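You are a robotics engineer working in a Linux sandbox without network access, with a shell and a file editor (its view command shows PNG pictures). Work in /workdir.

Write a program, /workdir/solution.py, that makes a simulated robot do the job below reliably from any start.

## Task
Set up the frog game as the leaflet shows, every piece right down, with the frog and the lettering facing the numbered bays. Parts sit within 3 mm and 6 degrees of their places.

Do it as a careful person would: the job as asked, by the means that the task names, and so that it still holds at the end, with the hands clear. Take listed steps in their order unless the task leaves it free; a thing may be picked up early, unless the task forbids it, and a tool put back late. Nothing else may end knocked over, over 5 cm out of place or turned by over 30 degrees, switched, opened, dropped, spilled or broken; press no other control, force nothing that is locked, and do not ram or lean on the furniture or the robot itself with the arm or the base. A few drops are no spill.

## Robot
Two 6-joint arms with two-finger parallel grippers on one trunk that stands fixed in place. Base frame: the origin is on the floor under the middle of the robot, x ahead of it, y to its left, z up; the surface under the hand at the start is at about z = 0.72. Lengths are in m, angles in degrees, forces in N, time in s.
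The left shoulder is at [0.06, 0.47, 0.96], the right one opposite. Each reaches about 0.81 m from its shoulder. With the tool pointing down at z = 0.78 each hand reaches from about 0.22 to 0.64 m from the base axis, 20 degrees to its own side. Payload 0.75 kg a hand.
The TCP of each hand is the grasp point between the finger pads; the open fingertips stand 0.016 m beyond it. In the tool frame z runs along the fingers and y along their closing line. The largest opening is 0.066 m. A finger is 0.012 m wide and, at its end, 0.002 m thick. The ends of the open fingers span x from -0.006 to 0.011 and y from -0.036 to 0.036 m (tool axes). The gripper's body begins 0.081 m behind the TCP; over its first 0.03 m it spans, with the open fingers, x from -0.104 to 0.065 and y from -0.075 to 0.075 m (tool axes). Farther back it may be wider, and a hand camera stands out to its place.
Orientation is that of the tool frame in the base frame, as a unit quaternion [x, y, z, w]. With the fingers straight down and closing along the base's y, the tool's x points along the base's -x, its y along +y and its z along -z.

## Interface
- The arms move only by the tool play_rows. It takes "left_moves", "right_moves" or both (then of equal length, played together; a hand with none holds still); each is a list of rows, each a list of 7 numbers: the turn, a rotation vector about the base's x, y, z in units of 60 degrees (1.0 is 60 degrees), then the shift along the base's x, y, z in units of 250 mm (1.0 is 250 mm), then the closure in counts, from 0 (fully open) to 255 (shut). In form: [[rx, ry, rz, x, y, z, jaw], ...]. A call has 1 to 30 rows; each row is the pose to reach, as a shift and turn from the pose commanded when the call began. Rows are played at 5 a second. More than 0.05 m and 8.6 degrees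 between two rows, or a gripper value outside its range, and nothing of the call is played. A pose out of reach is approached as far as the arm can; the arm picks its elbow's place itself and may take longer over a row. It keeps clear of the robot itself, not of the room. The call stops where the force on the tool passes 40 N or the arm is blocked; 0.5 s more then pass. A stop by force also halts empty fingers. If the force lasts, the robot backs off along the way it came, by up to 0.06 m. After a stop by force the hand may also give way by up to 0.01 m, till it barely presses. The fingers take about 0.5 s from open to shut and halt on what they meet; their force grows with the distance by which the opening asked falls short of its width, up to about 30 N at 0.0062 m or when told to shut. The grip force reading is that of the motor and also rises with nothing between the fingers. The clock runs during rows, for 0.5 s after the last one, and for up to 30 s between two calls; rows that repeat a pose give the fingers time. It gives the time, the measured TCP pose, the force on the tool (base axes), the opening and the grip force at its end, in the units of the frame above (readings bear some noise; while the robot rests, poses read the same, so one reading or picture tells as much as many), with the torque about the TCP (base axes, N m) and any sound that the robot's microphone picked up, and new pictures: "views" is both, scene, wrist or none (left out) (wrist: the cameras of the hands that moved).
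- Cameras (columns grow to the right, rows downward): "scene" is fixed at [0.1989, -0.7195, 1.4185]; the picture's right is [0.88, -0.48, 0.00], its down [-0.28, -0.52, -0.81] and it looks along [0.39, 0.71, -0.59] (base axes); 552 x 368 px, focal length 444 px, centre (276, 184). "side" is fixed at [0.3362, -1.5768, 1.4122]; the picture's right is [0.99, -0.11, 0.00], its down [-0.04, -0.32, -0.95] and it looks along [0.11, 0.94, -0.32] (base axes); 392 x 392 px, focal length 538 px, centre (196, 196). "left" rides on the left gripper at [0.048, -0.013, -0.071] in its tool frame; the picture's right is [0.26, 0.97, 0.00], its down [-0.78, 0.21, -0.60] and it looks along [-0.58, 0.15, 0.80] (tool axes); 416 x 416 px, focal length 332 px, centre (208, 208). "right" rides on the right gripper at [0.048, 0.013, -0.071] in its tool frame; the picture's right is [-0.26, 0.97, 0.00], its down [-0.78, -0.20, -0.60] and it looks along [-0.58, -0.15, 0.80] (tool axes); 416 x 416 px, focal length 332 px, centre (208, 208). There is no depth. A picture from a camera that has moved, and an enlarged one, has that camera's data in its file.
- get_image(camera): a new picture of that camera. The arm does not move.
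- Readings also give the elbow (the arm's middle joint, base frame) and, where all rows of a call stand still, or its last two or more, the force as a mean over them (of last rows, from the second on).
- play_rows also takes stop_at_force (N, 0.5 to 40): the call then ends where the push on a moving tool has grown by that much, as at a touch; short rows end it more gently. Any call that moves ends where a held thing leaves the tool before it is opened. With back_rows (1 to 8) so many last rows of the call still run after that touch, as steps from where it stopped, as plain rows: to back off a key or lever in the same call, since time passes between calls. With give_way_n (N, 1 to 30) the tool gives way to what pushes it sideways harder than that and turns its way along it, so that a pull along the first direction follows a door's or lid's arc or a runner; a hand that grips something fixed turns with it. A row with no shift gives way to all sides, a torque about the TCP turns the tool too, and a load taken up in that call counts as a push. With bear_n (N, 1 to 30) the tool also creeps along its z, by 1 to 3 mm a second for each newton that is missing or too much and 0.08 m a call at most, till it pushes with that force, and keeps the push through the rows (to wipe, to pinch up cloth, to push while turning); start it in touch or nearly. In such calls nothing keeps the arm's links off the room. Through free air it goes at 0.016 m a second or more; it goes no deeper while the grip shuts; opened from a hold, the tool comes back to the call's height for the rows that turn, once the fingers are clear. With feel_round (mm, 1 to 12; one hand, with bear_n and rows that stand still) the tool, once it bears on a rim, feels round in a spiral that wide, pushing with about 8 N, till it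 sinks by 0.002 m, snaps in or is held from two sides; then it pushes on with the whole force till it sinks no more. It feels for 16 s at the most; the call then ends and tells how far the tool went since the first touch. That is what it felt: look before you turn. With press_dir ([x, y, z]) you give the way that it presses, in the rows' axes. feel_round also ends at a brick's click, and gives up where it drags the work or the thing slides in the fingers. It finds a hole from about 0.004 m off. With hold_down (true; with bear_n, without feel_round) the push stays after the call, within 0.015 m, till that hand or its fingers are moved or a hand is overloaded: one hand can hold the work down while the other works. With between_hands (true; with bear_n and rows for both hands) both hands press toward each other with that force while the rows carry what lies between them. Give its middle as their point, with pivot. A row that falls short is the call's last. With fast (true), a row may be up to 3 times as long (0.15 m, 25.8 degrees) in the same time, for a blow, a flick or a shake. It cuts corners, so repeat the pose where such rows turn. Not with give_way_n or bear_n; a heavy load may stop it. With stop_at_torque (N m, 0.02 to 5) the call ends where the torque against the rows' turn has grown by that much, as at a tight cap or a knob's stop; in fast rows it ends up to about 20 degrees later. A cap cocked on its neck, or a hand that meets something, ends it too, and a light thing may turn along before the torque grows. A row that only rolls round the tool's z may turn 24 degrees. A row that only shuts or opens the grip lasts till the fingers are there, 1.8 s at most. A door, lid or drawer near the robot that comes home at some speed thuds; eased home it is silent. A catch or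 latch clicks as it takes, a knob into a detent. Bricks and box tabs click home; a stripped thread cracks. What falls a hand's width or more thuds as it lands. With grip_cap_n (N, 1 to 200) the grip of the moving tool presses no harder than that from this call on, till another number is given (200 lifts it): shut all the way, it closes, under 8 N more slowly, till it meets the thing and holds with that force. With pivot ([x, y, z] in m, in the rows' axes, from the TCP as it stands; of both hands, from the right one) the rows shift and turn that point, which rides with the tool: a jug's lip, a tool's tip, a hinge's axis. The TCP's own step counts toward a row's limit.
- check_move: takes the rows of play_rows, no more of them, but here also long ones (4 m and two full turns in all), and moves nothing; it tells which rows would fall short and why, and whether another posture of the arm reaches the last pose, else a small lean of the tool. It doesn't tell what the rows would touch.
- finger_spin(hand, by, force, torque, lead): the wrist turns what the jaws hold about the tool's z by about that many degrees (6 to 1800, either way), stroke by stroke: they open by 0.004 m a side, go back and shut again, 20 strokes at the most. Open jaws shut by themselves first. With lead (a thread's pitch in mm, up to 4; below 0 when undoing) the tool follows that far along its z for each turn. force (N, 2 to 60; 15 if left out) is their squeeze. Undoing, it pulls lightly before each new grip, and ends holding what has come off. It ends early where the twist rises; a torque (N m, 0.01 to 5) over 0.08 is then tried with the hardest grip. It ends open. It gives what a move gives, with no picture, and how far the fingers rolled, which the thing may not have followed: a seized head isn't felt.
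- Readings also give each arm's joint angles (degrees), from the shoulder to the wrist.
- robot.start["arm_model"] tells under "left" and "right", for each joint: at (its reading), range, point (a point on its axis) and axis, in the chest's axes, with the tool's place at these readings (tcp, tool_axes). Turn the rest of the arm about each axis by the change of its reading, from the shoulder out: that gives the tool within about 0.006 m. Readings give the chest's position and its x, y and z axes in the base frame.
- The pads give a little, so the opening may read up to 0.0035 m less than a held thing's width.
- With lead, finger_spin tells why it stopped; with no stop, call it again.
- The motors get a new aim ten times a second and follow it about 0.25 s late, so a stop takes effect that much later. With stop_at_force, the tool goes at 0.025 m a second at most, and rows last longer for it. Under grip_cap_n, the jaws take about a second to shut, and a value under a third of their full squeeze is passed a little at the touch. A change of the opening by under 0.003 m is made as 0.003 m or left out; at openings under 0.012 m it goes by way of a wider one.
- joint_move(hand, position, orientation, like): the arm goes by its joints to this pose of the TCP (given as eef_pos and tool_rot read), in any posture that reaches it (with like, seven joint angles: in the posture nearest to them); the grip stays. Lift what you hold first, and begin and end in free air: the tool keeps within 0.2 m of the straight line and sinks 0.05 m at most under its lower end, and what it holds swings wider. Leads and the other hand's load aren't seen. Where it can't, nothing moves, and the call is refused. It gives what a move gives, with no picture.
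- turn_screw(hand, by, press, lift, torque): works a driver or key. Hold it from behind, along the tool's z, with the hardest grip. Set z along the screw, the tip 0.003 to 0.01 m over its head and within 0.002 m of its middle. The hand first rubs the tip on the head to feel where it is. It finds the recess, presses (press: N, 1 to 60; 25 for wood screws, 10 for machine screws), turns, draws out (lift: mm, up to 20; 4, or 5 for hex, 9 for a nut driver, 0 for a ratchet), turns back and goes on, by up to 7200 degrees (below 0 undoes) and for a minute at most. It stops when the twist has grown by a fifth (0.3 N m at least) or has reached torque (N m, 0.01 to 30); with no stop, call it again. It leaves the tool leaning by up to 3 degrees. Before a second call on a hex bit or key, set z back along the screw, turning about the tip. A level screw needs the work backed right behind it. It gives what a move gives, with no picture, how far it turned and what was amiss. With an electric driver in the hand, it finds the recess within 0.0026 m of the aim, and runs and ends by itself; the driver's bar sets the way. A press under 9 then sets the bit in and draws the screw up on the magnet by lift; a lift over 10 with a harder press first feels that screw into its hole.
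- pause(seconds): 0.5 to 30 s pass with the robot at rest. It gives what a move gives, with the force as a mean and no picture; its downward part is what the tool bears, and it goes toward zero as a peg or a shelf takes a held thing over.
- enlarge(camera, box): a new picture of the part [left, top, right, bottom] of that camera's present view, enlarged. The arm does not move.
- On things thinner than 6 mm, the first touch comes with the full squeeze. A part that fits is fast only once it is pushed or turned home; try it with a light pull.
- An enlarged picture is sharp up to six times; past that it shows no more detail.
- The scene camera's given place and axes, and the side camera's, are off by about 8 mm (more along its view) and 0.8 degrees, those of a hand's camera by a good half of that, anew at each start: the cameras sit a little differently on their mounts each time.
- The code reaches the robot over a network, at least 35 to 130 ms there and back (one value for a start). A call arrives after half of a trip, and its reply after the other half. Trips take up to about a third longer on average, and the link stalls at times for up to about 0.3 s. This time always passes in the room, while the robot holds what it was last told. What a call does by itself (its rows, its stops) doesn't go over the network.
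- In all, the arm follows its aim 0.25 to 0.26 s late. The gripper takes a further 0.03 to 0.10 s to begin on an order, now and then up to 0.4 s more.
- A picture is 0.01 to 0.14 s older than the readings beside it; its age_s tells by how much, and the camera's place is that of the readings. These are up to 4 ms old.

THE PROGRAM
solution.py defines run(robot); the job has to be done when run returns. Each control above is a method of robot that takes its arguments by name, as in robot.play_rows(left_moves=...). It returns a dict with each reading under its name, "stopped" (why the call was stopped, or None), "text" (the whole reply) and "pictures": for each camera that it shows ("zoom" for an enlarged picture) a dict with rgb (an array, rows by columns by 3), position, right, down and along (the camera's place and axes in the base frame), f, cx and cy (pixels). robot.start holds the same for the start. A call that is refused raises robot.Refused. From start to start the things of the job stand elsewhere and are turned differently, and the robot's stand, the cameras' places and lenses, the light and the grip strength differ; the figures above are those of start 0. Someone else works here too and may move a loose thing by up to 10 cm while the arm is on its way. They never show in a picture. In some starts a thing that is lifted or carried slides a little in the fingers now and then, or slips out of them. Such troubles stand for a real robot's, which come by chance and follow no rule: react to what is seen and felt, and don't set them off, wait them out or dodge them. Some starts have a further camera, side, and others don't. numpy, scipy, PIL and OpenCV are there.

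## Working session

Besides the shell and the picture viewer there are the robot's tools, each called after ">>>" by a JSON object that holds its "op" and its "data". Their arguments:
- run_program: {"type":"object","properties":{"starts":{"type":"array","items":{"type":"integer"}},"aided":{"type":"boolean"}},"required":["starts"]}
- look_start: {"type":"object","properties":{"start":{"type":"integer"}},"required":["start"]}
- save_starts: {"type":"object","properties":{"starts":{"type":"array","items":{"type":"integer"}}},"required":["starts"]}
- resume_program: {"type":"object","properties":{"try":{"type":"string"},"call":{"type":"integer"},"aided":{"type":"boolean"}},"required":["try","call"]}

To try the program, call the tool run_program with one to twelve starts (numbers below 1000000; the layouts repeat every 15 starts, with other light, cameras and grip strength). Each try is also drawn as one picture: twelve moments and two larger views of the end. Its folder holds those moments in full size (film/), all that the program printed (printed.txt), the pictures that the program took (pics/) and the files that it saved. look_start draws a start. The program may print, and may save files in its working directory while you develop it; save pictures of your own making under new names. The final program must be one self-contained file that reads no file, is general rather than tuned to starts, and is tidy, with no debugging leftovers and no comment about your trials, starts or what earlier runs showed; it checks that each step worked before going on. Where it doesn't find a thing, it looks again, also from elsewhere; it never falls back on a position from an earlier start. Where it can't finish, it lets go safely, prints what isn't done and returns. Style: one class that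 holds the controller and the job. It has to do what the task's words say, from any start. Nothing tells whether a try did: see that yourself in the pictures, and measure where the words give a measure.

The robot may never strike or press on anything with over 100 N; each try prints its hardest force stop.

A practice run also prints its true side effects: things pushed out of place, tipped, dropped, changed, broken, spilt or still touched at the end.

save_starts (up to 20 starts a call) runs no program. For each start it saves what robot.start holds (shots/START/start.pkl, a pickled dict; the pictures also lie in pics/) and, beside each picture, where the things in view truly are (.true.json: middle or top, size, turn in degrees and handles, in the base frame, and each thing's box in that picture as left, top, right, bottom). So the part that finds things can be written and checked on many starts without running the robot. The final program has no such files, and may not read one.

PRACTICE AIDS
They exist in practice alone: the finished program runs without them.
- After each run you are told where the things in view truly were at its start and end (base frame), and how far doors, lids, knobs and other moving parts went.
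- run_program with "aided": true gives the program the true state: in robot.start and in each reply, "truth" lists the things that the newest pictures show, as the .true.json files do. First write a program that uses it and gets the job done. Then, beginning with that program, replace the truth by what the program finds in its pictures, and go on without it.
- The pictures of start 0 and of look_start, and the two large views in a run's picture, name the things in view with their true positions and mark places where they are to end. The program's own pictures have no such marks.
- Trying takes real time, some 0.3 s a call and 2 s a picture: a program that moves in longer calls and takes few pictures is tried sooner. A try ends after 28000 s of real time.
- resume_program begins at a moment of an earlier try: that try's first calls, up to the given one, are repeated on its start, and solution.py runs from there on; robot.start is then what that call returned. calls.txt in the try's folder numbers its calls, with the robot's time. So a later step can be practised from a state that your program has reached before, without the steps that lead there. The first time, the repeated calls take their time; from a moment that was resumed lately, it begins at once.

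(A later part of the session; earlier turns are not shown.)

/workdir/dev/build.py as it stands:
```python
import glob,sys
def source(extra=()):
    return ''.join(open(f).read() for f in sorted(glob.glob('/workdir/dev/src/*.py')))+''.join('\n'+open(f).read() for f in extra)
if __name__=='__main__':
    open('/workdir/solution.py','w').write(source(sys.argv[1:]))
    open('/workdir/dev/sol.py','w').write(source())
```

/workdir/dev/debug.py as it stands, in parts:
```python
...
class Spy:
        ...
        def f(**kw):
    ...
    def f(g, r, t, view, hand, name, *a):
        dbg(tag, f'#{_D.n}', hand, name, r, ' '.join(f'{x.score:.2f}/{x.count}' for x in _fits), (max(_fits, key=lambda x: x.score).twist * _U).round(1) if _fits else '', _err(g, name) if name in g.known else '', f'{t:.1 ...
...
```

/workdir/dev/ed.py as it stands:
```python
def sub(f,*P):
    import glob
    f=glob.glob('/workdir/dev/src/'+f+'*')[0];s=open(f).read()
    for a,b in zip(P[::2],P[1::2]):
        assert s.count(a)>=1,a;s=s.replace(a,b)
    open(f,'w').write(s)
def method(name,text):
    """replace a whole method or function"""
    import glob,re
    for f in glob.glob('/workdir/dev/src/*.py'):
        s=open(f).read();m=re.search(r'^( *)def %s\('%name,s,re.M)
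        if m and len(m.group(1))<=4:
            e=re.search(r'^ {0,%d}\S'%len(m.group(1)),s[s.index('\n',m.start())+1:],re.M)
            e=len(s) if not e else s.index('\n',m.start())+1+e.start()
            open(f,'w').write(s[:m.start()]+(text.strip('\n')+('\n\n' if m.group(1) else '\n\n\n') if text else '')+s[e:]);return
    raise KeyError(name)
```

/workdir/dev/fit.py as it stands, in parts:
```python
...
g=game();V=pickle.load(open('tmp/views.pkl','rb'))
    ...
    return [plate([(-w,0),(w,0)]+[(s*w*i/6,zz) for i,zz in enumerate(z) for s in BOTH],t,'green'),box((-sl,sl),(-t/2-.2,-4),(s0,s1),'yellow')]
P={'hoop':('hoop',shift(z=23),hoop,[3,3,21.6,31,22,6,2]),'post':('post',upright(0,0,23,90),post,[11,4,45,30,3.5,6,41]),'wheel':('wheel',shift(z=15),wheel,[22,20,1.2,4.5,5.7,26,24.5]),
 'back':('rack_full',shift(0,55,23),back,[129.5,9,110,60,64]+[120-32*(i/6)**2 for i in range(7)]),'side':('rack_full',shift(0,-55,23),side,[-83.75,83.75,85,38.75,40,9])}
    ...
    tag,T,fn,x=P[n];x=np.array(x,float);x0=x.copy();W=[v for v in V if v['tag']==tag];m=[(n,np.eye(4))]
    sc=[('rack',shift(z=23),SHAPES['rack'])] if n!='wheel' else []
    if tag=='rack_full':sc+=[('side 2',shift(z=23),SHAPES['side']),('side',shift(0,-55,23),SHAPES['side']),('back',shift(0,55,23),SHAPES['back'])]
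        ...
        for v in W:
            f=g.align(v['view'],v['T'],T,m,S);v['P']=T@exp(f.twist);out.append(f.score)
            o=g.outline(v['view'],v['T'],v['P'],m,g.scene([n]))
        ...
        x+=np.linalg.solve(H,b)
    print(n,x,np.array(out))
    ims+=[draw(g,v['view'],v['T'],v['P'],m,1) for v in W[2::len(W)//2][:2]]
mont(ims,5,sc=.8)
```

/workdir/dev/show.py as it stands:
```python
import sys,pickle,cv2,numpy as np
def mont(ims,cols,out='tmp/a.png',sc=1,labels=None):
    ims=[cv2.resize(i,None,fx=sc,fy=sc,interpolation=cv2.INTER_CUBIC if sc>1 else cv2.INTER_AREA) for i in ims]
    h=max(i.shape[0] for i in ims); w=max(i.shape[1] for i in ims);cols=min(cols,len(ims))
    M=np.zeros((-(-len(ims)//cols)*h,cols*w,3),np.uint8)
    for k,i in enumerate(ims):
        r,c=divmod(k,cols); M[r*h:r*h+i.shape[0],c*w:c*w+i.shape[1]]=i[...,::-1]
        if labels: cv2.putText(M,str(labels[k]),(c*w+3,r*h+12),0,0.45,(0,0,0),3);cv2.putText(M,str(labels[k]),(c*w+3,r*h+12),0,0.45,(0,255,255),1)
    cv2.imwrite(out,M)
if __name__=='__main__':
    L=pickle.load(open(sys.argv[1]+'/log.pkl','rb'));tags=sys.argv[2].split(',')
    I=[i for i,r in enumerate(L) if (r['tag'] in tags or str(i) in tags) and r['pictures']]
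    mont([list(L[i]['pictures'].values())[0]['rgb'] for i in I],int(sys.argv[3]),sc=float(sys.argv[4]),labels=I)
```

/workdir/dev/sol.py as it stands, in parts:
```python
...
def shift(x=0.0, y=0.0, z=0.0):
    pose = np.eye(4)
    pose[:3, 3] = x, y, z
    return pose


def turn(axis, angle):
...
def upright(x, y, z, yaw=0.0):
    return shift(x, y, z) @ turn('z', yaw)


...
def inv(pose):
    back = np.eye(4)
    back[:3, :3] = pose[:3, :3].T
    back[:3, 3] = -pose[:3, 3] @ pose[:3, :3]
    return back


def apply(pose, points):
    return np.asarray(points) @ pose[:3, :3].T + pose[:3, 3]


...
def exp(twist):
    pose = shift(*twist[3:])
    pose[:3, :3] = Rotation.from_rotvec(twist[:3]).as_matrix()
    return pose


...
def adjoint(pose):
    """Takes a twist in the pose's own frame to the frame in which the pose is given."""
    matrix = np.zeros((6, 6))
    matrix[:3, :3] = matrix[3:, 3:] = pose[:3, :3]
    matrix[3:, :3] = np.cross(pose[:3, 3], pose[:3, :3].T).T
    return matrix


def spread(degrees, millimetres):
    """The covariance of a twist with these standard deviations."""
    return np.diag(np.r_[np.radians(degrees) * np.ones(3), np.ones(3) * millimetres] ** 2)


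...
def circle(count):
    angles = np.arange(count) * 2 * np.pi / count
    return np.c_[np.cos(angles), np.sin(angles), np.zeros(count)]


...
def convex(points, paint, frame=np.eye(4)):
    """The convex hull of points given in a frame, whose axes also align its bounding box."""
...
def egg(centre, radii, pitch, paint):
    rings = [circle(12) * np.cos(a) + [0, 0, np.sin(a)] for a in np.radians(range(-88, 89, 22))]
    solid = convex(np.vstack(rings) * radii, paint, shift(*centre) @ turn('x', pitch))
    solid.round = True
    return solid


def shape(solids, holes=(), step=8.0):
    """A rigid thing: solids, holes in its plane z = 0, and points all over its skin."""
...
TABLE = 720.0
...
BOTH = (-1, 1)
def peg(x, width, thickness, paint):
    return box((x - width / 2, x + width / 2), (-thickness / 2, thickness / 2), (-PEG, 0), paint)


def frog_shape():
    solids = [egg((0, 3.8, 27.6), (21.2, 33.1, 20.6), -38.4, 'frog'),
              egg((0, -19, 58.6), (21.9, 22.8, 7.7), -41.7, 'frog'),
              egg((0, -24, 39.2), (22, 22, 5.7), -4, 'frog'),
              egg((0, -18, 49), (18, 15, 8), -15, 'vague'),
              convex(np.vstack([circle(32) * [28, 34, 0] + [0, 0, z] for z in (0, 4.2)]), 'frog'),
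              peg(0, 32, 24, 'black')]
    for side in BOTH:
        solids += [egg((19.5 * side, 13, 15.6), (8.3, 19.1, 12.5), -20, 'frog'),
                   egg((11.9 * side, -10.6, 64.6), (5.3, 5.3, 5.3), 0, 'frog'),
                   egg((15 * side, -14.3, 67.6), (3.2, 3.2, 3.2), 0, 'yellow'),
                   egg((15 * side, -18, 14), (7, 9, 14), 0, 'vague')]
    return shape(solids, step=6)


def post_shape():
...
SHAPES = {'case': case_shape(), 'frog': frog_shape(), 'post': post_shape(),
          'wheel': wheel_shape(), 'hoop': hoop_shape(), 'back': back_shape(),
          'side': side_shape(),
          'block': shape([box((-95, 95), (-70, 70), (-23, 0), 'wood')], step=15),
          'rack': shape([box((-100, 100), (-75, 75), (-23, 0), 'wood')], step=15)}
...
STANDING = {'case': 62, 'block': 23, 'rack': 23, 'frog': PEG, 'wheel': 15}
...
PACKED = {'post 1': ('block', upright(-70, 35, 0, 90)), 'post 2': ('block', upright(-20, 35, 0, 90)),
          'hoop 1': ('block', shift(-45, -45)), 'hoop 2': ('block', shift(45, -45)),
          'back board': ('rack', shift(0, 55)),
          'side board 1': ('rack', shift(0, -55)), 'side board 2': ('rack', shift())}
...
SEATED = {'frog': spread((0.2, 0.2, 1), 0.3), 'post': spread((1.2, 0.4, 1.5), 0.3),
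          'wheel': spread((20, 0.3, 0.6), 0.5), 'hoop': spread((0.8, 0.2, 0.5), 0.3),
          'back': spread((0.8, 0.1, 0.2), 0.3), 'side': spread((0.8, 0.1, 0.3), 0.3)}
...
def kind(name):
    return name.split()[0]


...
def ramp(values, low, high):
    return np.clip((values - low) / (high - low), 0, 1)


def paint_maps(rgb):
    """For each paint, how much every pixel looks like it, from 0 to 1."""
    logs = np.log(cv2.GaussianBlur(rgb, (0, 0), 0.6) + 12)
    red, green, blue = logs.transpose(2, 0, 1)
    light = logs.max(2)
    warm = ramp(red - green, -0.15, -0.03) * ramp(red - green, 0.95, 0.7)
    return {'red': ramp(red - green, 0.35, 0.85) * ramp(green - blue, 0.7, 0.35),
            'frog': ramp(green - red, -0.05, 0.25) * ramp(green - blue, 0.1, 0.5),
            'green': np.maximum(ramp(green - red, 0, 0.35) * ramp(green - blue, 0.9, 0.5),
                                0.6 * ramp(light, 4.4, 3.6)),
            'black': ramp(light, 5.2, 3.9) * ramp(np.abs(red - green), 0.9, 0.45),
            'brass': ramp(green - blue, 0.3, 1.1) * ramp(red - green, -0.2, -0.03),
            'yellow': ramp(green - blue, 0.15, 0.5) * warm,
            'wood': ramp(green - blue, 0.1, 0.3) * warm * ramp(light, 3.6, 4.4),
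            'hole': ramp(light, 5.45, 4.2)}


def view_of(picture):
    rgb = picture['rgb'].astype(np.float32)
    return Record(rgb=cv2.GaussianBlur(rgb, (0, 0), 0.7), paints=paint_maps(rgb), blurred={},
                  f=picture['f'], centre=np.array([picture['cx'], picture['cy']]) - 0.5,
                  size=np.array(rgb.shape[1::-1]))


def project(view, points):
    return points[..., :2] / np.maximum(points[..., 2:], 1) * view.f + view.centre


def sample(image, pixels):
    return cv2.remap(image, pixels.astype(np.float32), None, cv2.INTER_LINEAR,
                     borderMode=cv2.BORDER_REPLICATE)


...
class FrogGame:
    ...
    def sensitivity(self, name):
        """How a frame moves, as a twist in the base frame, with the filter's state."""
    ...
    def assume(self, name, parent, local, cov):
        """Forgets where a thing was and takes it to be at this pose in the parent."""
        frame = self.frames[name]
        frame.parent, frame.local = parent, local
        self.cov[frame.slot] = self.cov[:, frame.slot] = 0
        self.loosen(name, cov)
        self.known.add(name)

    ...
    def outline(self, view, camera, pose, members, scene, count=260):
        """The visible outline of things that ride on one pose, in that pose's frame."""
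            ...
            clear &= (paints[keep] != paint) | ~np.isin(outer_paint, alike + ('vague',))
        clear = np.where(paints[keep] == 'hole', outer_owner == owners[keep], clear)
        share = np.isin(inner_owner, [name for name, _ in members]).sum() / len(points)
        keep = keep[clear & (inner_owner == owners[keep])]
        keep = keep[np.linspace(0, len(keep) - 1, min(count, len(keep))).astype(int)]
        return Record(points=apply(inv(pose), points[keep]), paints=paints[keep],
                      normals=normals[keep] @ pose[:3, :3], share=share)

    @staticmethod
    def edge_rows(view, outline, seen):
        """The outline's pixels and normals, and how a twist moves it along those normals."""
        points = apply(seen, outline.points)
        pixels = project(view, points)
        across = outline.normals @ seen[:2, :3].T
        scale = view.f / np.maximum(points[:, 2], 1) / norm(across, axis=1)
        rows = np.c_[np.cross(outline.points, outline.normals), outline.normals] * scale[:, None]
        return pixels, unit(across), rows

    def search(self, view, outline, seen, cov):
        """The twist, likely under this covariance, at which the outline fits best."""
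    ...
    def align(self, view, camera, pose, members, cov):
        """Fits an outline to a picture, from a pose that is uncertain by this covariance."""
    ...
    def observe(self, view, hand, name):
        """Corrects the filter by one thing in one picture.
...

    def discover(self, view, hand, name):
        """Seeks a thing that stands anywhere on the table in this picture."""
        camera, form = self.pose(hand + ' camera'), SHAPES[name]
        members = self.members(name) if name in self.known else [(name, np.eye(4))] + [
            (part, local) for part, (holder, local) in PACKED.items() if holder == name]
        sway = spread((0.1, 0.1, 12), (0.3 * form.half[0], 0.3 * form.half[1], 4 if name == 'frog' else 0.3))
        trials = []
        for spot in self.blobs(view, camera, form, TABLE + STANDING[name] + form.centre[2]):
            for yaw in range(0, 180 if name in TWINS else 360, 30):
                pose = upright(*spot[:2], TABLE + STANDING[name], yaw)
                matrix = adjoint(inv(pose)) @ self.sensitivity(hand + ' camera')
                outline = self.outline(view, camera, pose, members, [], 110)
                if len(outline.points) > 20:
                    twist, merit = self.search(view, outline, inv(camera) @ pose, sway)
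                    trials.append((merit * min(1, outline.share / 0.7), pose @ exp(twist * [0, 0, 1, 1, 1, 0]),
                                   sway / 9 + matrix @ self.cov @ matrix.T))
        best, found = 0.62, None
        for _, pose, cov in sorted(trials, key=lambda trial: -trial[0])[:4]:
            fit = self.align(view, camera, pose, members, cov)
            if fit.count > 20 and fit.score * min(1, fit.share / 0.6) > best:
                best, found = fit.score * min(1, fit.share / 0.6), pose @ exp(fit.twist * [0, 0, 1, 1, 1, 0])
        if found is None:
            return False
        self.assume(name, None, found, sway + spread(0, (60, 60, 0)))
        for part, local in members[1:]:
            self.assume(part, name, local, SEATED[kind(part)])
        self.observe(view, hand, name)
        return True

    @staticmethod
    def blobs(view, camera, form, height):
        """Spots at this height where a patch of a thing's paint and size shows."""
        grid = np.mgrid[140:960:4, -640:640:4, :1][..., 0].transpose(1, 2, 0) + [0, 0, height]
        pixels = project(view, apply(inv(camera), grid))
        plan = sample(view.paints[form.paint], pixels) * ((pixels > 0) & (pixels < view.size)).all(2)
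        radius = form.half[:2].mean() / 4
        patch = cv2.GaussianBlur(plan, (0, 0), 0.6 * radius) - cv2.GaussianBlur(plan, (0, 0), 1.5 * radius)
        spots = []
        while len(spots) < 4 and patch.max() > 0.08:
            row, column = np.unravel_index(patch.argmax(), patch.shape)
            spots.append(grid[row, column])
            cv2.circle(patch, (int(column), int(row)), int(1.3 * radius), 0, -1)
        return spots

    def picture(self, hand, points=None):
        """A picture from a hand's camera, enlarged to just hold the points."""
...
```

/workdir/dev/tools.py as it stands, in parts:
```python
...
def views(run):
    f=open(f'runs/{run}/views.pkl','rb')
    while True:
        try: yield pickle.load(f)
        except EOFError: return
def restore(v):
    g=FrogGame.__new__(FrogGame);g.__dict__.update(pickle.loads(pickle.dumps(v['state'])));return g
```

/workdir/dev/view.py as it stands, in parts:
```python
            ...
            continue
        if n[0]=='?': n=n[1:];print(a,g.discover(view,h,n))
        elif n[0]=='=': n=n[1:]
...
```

View /workdir/tmp/a.png

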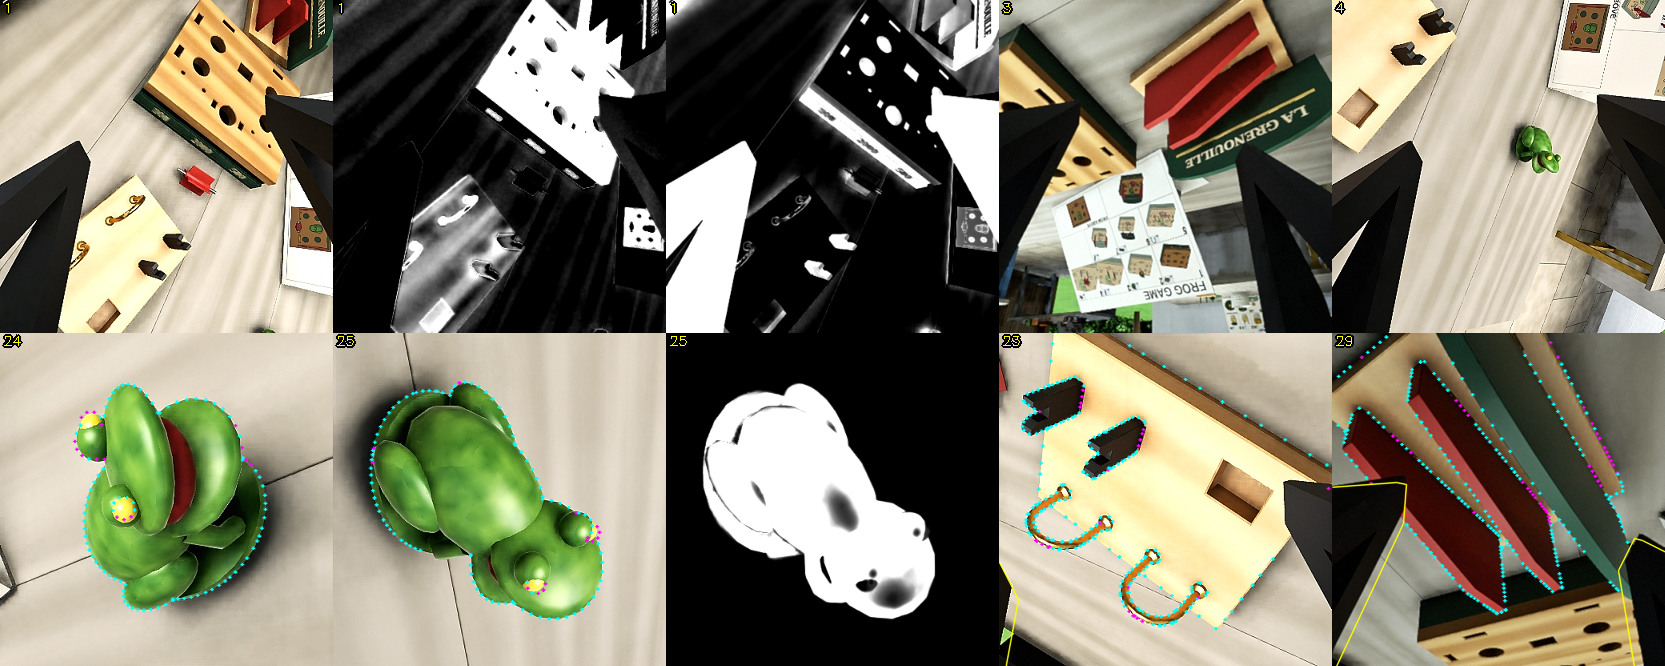

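```bash
cd /workdir && cat > dev/t1.py <<'E'
from tools import *
v=next(views('009_start0'));g=restore(v);view=view_of(v['pic']);cam=g.pose('right camera');m=[('case',np.eye(4))]
S=g.blobs(view,cam,SHAPES['case'],751);print(S)
for sp in S[:2]:
  for yaw in(0,0,0,180,90):
    pose=upright(*sp[:2],782,yaw);o=g.outline(view,cam,pose,m,[],110);tw,me=g.search(view,o,inv(cam)@pose,spread((.1,.1,12),(42,36,.3)));print(yaw,tw*U,round(me,3),o.share,(o.paints=='wood').sum())
E
python3 dev/t1.py
python3 - <<'E'
s=open('/workdir/dev/fit.py').read()
s=s.replace("P={'hoop'","""def frog(*x):
    x=list(x);S=[egg((0,*x[k:k+2]),x[k+2:k+5],x[k+5],p) for k,p in((0,'frog'),(6,'frog'),(12,'frog'),(18,'red'))]
    S+=[convex(np.vstack([circle(32)*[x[24],x[25],0]+[0,0,z] for z in(0,x[26])]),'frog'),peg(0,32,24,'vague')]
    for s in BOTH:S+=[egg((x[27]*s,*x[28:30]),x[30:33],x[33],'frog'),egg((x[34]*s,*x[35:37]),[x[37]]*3,0,'frog'),egg((x[38]*s,*x[39:41]),[x[41]]*3,0,'yellow'),egg((x[42]*s,*x[43:45]),x[45:48],x[48],'frog')]
    return S
F0=[3.8,28.6,21.2,33.1,20.6,-38.4,-19,60,21.9,22.8,7.7,-41.7,-24,40.2,22,22,5.7,-4,-18,48,18,17,7,-15,28,34,5,19.5,13,16.6,8.3,19.1,12.5,-20,12,-12,68,6,15,-15,70,3.2,16,-18,15,4,4,13,0]
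if 'frog' in sys.argv:
  for v in V:
    if v['tag']=='frog':v['T']=shift(0,1.3)@v['T']
  for r in('009_start0','009_start7'):
    A=list(views(r));g1=restore(A[-1])
    for a in A:
        if a['n'] in {'0':(24,25),'7':(18,19)}[r[-1]]:
            g1.arms['right'].read=a['state']['arms']['right'].read;F=g1.pose('frog');F[2,3]=735;V.append(dict(tag='frog',pic=a['pic'],T=shift(0,6,15)@inv(F)@g1.pose('right camera')))
P={'frog':('frog',shift(0,6,15),frog,F0),'hoop'""").replace("if n!='wheel' else","if n not in('wheel','frog') else").replace("out.append(f.score)","out.append(f.score);v['tw']=f.twist*U").replace("print(n,x,np.array(out))","print(n,x.round(1).tolist(),np.mean(out),np.mean([v['tw'] for v in W],0),SHAPES[n].centre,SHAPES[n].half)").replace("W[2::len(W)//2][:2]","W[3::len(W)//5][:5]")
open('/workdir/dev/fit.py','w').write(s)
E
time python3 dev/fit.py frog
```

```text
[array([548, 192, 751]), array([612, 348, 751]), array([680,  88, 751]), array([476,  40, 751])]
0 [ -0.09   0.1   -6.26   3.68 -59.8    0.17] 0.073 0.9851380042462845 29
0 [  0.01   0.07  -0.56  -1.4  -59.43  -0.15] 0.074 0.9851380042462845 29
0 [ -0.16  -0.    -5.69   3.66 -60.2    0.06] 0.075 0.9851380042462845 29
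180 [ -0.07  -0.05  -9.35 -10.8  -67.19  -0.08] 0.077 0.9830148619957537 29
90 [  0.05   0.03  -1.29 -45.    23.33   0.02] 0.103 0.9872611464968153 29
0 [  0.06  -0.07   5.2  -65.43  11.51  -0.06] 0.081 0.9087048832271762 29
0 [ -0.03  -0.09  18.16 -32.35 -73.51   0.09] 0.085 0.9087048832271762 29
0 [  0.    -0.04  17.76 -32.28 -73.1    0.33] 0.085 0.9087048832271762 29
180 [-0.07  0.08 16.73 63.96 -9.19  0.29] 0.075 0.9469214437367304 27
90 [ -0.06  -0.07 -11.55 -74.28  69.93   0.08] 0.088 0.9320594479830149 28
frog [4.0, 29.3, 20.9, 32.8, 19.6, -38.1, -19.0, 59.0, 21.9, 23.0, 8.1, -42.6, -23.9, 40.0, 22.0, 22.0, 6.1, -4.1, -18.7, 49.0, 17.9, 15.0, 10.7, -22.6, 28.1, 34.2, 4.8, 19.5, 12.8, 16.2, 8.3, 19.1, 12.6, -20.1, 12.0, -11.8, 64.1, 6.3, 14.8, -13.6, 67.0, 3.7, 16.1, -20.3, 14.9, 5.5, 1.4, 15.7, -14.6] 0.8475741845878307 [ 0.   -0.06 -0.14  0.81 -0.08 -0.33] [ 0.   -5.87 30.34] [28.05 39.96 45.34]
real	0m57.746s
user	0m55.814s
sys	0m1.301s
```

View /workdir/tmp/a.png

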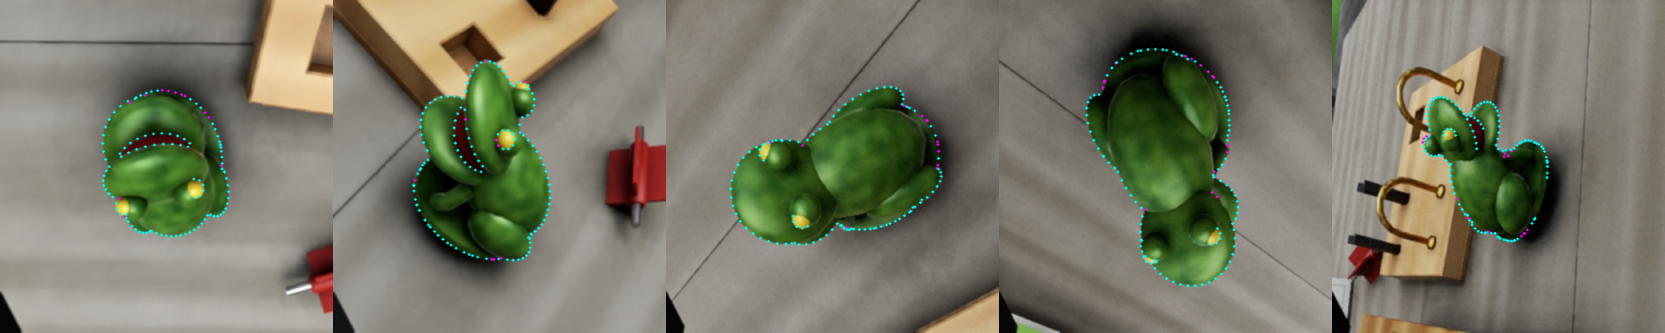

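```bash
cd /workdir && python3 - <<'E'
import sys;sys.path.insert(0,'dev')
from ed import *
method('frog_shape','''
def frog_shape():
    solids = [egg((0, 4, 29), (20.9, 32.8, 19.6), -38, 'frog'),
              egg((0, -19, 58.7), (21.9, 23, 8.1), -42.6, 'frog'),
              egg((0, -24, 39.7), (22, 22, 6.1), -4, 'frog'),
              egg((0, -18.7, 48.7), (18, 15, 10.7), -22, 'red'),
              convex(np.vstack([circle(32) * [28, 34.1, 0] + [0, 0, z] for z in (0, 4.6)]), 'frog'),
              peg(0, 32, 24, 'vague')]
    for side in BOTH:
        solids += [egg((19.5 * side, 12.8, 15.9), (8.3, 19.1, 12.6), -20, 'frog'),
                   egg((12 * side, -11.8, 63.8), (6.3, 6.3, 6.3), 0, 'frog'),
                   egg((14.8 * side, -13.9, 66.9), (3.6, 3.6, 3.6), 0, 'vague'),
                   egg((16 * side, -19, 15), (4.5, 4.5, 15), -15, 'vague')]
    return shape(solids, step=6)
''')
sub('45',"    @staticmethod\n    def blobs","    def blobs")
method('blobs','''
    def likely_poses(self, view, camera, members, stance):
        """Slides and turns an outline over a plan of the picture; gives its best poses."""
        form = SHAPES[kind(members[0][0])]
        height, cell, rim_cells = apply(stance, form.centre)[2], 4, int(form.half.max() / 4) + 5
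        height = stance[2, 3] if form.holes else height
        grid = np.mgrid[-200:1300:cell, -1000:1000:cell, :1][..., 0].transpose(1, 2, 0) + [0, 0, height]
        pixels = project(view, apply(inv(camera), grid))
        shown = ((pixels > 0) & (pixels < view.size)).all(2)
        plans = {paint: np.where(shown, cv2.GaussianBlur(sample(image, pixels), (0, 0), 1), np.nan)
                 for paint, image in view.paints.items()}
        plan, radius = np.nan_to_num(plans[form.paint]), form.half[:2].mean() / cell
        patch = cv2.GaussianBlur(plan, (0, 0), 0.6 * radius) - cv2.GaussianBlur(plan, (0, 0), 1.5 * radius)
        patch *= (np.abs(grid[..., :2] - [540, 0]) < [380, 620]).all(2)
        size, trials = 2 * rim_cells + 1, []
        for _ in range(4):
            peak = np.array(np.unravel_index(patch.argmax(), patch.shape))
            if patch.max() < 0.04:
                break
            cv2.circle(patch, peak[::-1].tolist(), rim_cells, 0, -1)
            for coarse in range(0, 360, 30):
                spot = upright(*grid[tuple(peak)][:2], 0, coarse)
                outline = self.outline(view, camera, spot @ stance, members, [], 140)
                best = []
                for fine in range(-12, 13, 6) if len(outline.points) > 20 else ():
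                    pose, corners = spot @ turn('z', fine) @ stance, []
                    for aside in (-4, 6):
                        rays = apply(pose, outline.points + aside * outline.normals) - camera[:3, 3]
                        flat = camera[:3, 3] + rays * (height - camera[2, 3]) / rays[:, 2:]
                        corners.append(np.clip(np.round((flat - grid[0, 0])[:, :2] / cell) - rim_cells,
                                               0, np.array(patch.shape) - size).astype(int))
                    steps = np.array([plans[paint][a:a + size, b:b + size] - plans[paint][c:c + size, d:d + size]
                                      for paint, (a, b), (c, d) in zip(outline.paints, *corners)])
                    merit = np.nan_to_num(steps.clip(-0.1, 0.3)).mean(0) * min(1, outline.share / 0.7)
                    offset = np.array(np.unravel_index(merit.argmax(), merit.shape)) - rim_cells
                    best.append((merit.max(), shift(*offset * cell) @ pose))
                trials += sorted(best, key=lambda trial: -trial[0])[:1]
        return [pose for _, pose in sorted(trials, key=lambda trial: -trial[0])[:5]]
''')
method('discover','''
    def discover(self, view, hand, name):
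        """Seeks a thing that stands anywhere on the table in this picture."""
        camera = self.pose(hand + ' camera')
        members = self.members(name) if name in self.known else [(name, np.eye(4))] + [
            (part, local) for part, (holder, local) in PACKED.items() if holder == name]
        sway = spread((0.05, 0.05, 5), (8, 8, 5 if name == 'frog' else 0.2))
        best, found = 0.62, None
        for pose in self.likely_poses(view, camera, members, shift(z=TABLE + STANDING[name])):
            matrix = adjoint(inv(pose)) @ self.sensitivity(hand + ' camera')
            matrix[2:5] = 0
            fit = self.align(view, camera, pose, members, sway + matrix @ self.cov @ matrix.T)
            merit = fit.score * min(1, fit.share / 0.6, fit.count / 30)
            if merit > best:
                best, found = merit, pose @ exp(fit.twist * [0, 0, 1, 1, 1, 0])
        if found is None:
            return False
        self.assume(name, None, found, sway + spread(0, (40, 40, 0)))
        for part, local in members[1:]:
            self.assume(part, name, local, SEATED[kind(part)])
        self.observe(view, hand, name)
        return True
''')
sub('25',"'wood': ramp(green - blue, 0.1, 0.3) * warm * ramp(light, 3.6, 4.4),","'wood': ramp((green - blue) * (1 + ramp(light, 5.48, 5.58)), 0.08, 0.38)\n            * warm * ramp(light, 3.6, 4.4),")
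E
time SC=.6 python3 dev/view.py 009_start0 '1:?case' '19:?block,?wheel' '20:?frog' '21:?rack'; python3 dev/view.py 009_start7 '14:?block,?frog,?wheel,?rack' '1:?case'
```

```text
['1', '?case'] True
['19', '?block,?wheel'] True
['19', '?block,?wheel'] True
['20', '?frog'] True
['21', '?rack'] True
['14', '?block,?frog,?wheel,?rack'] False
['14', '?block,?frog,?wheel,?rack'] True
['14', '?block,?frog,?wheel,?rack'] True
['14', '?block,?frog,?wheel,?rack'] True
['1', '?case'] True
real	0m6.271s
user	0m5.644s
sys	0m0.727s
```

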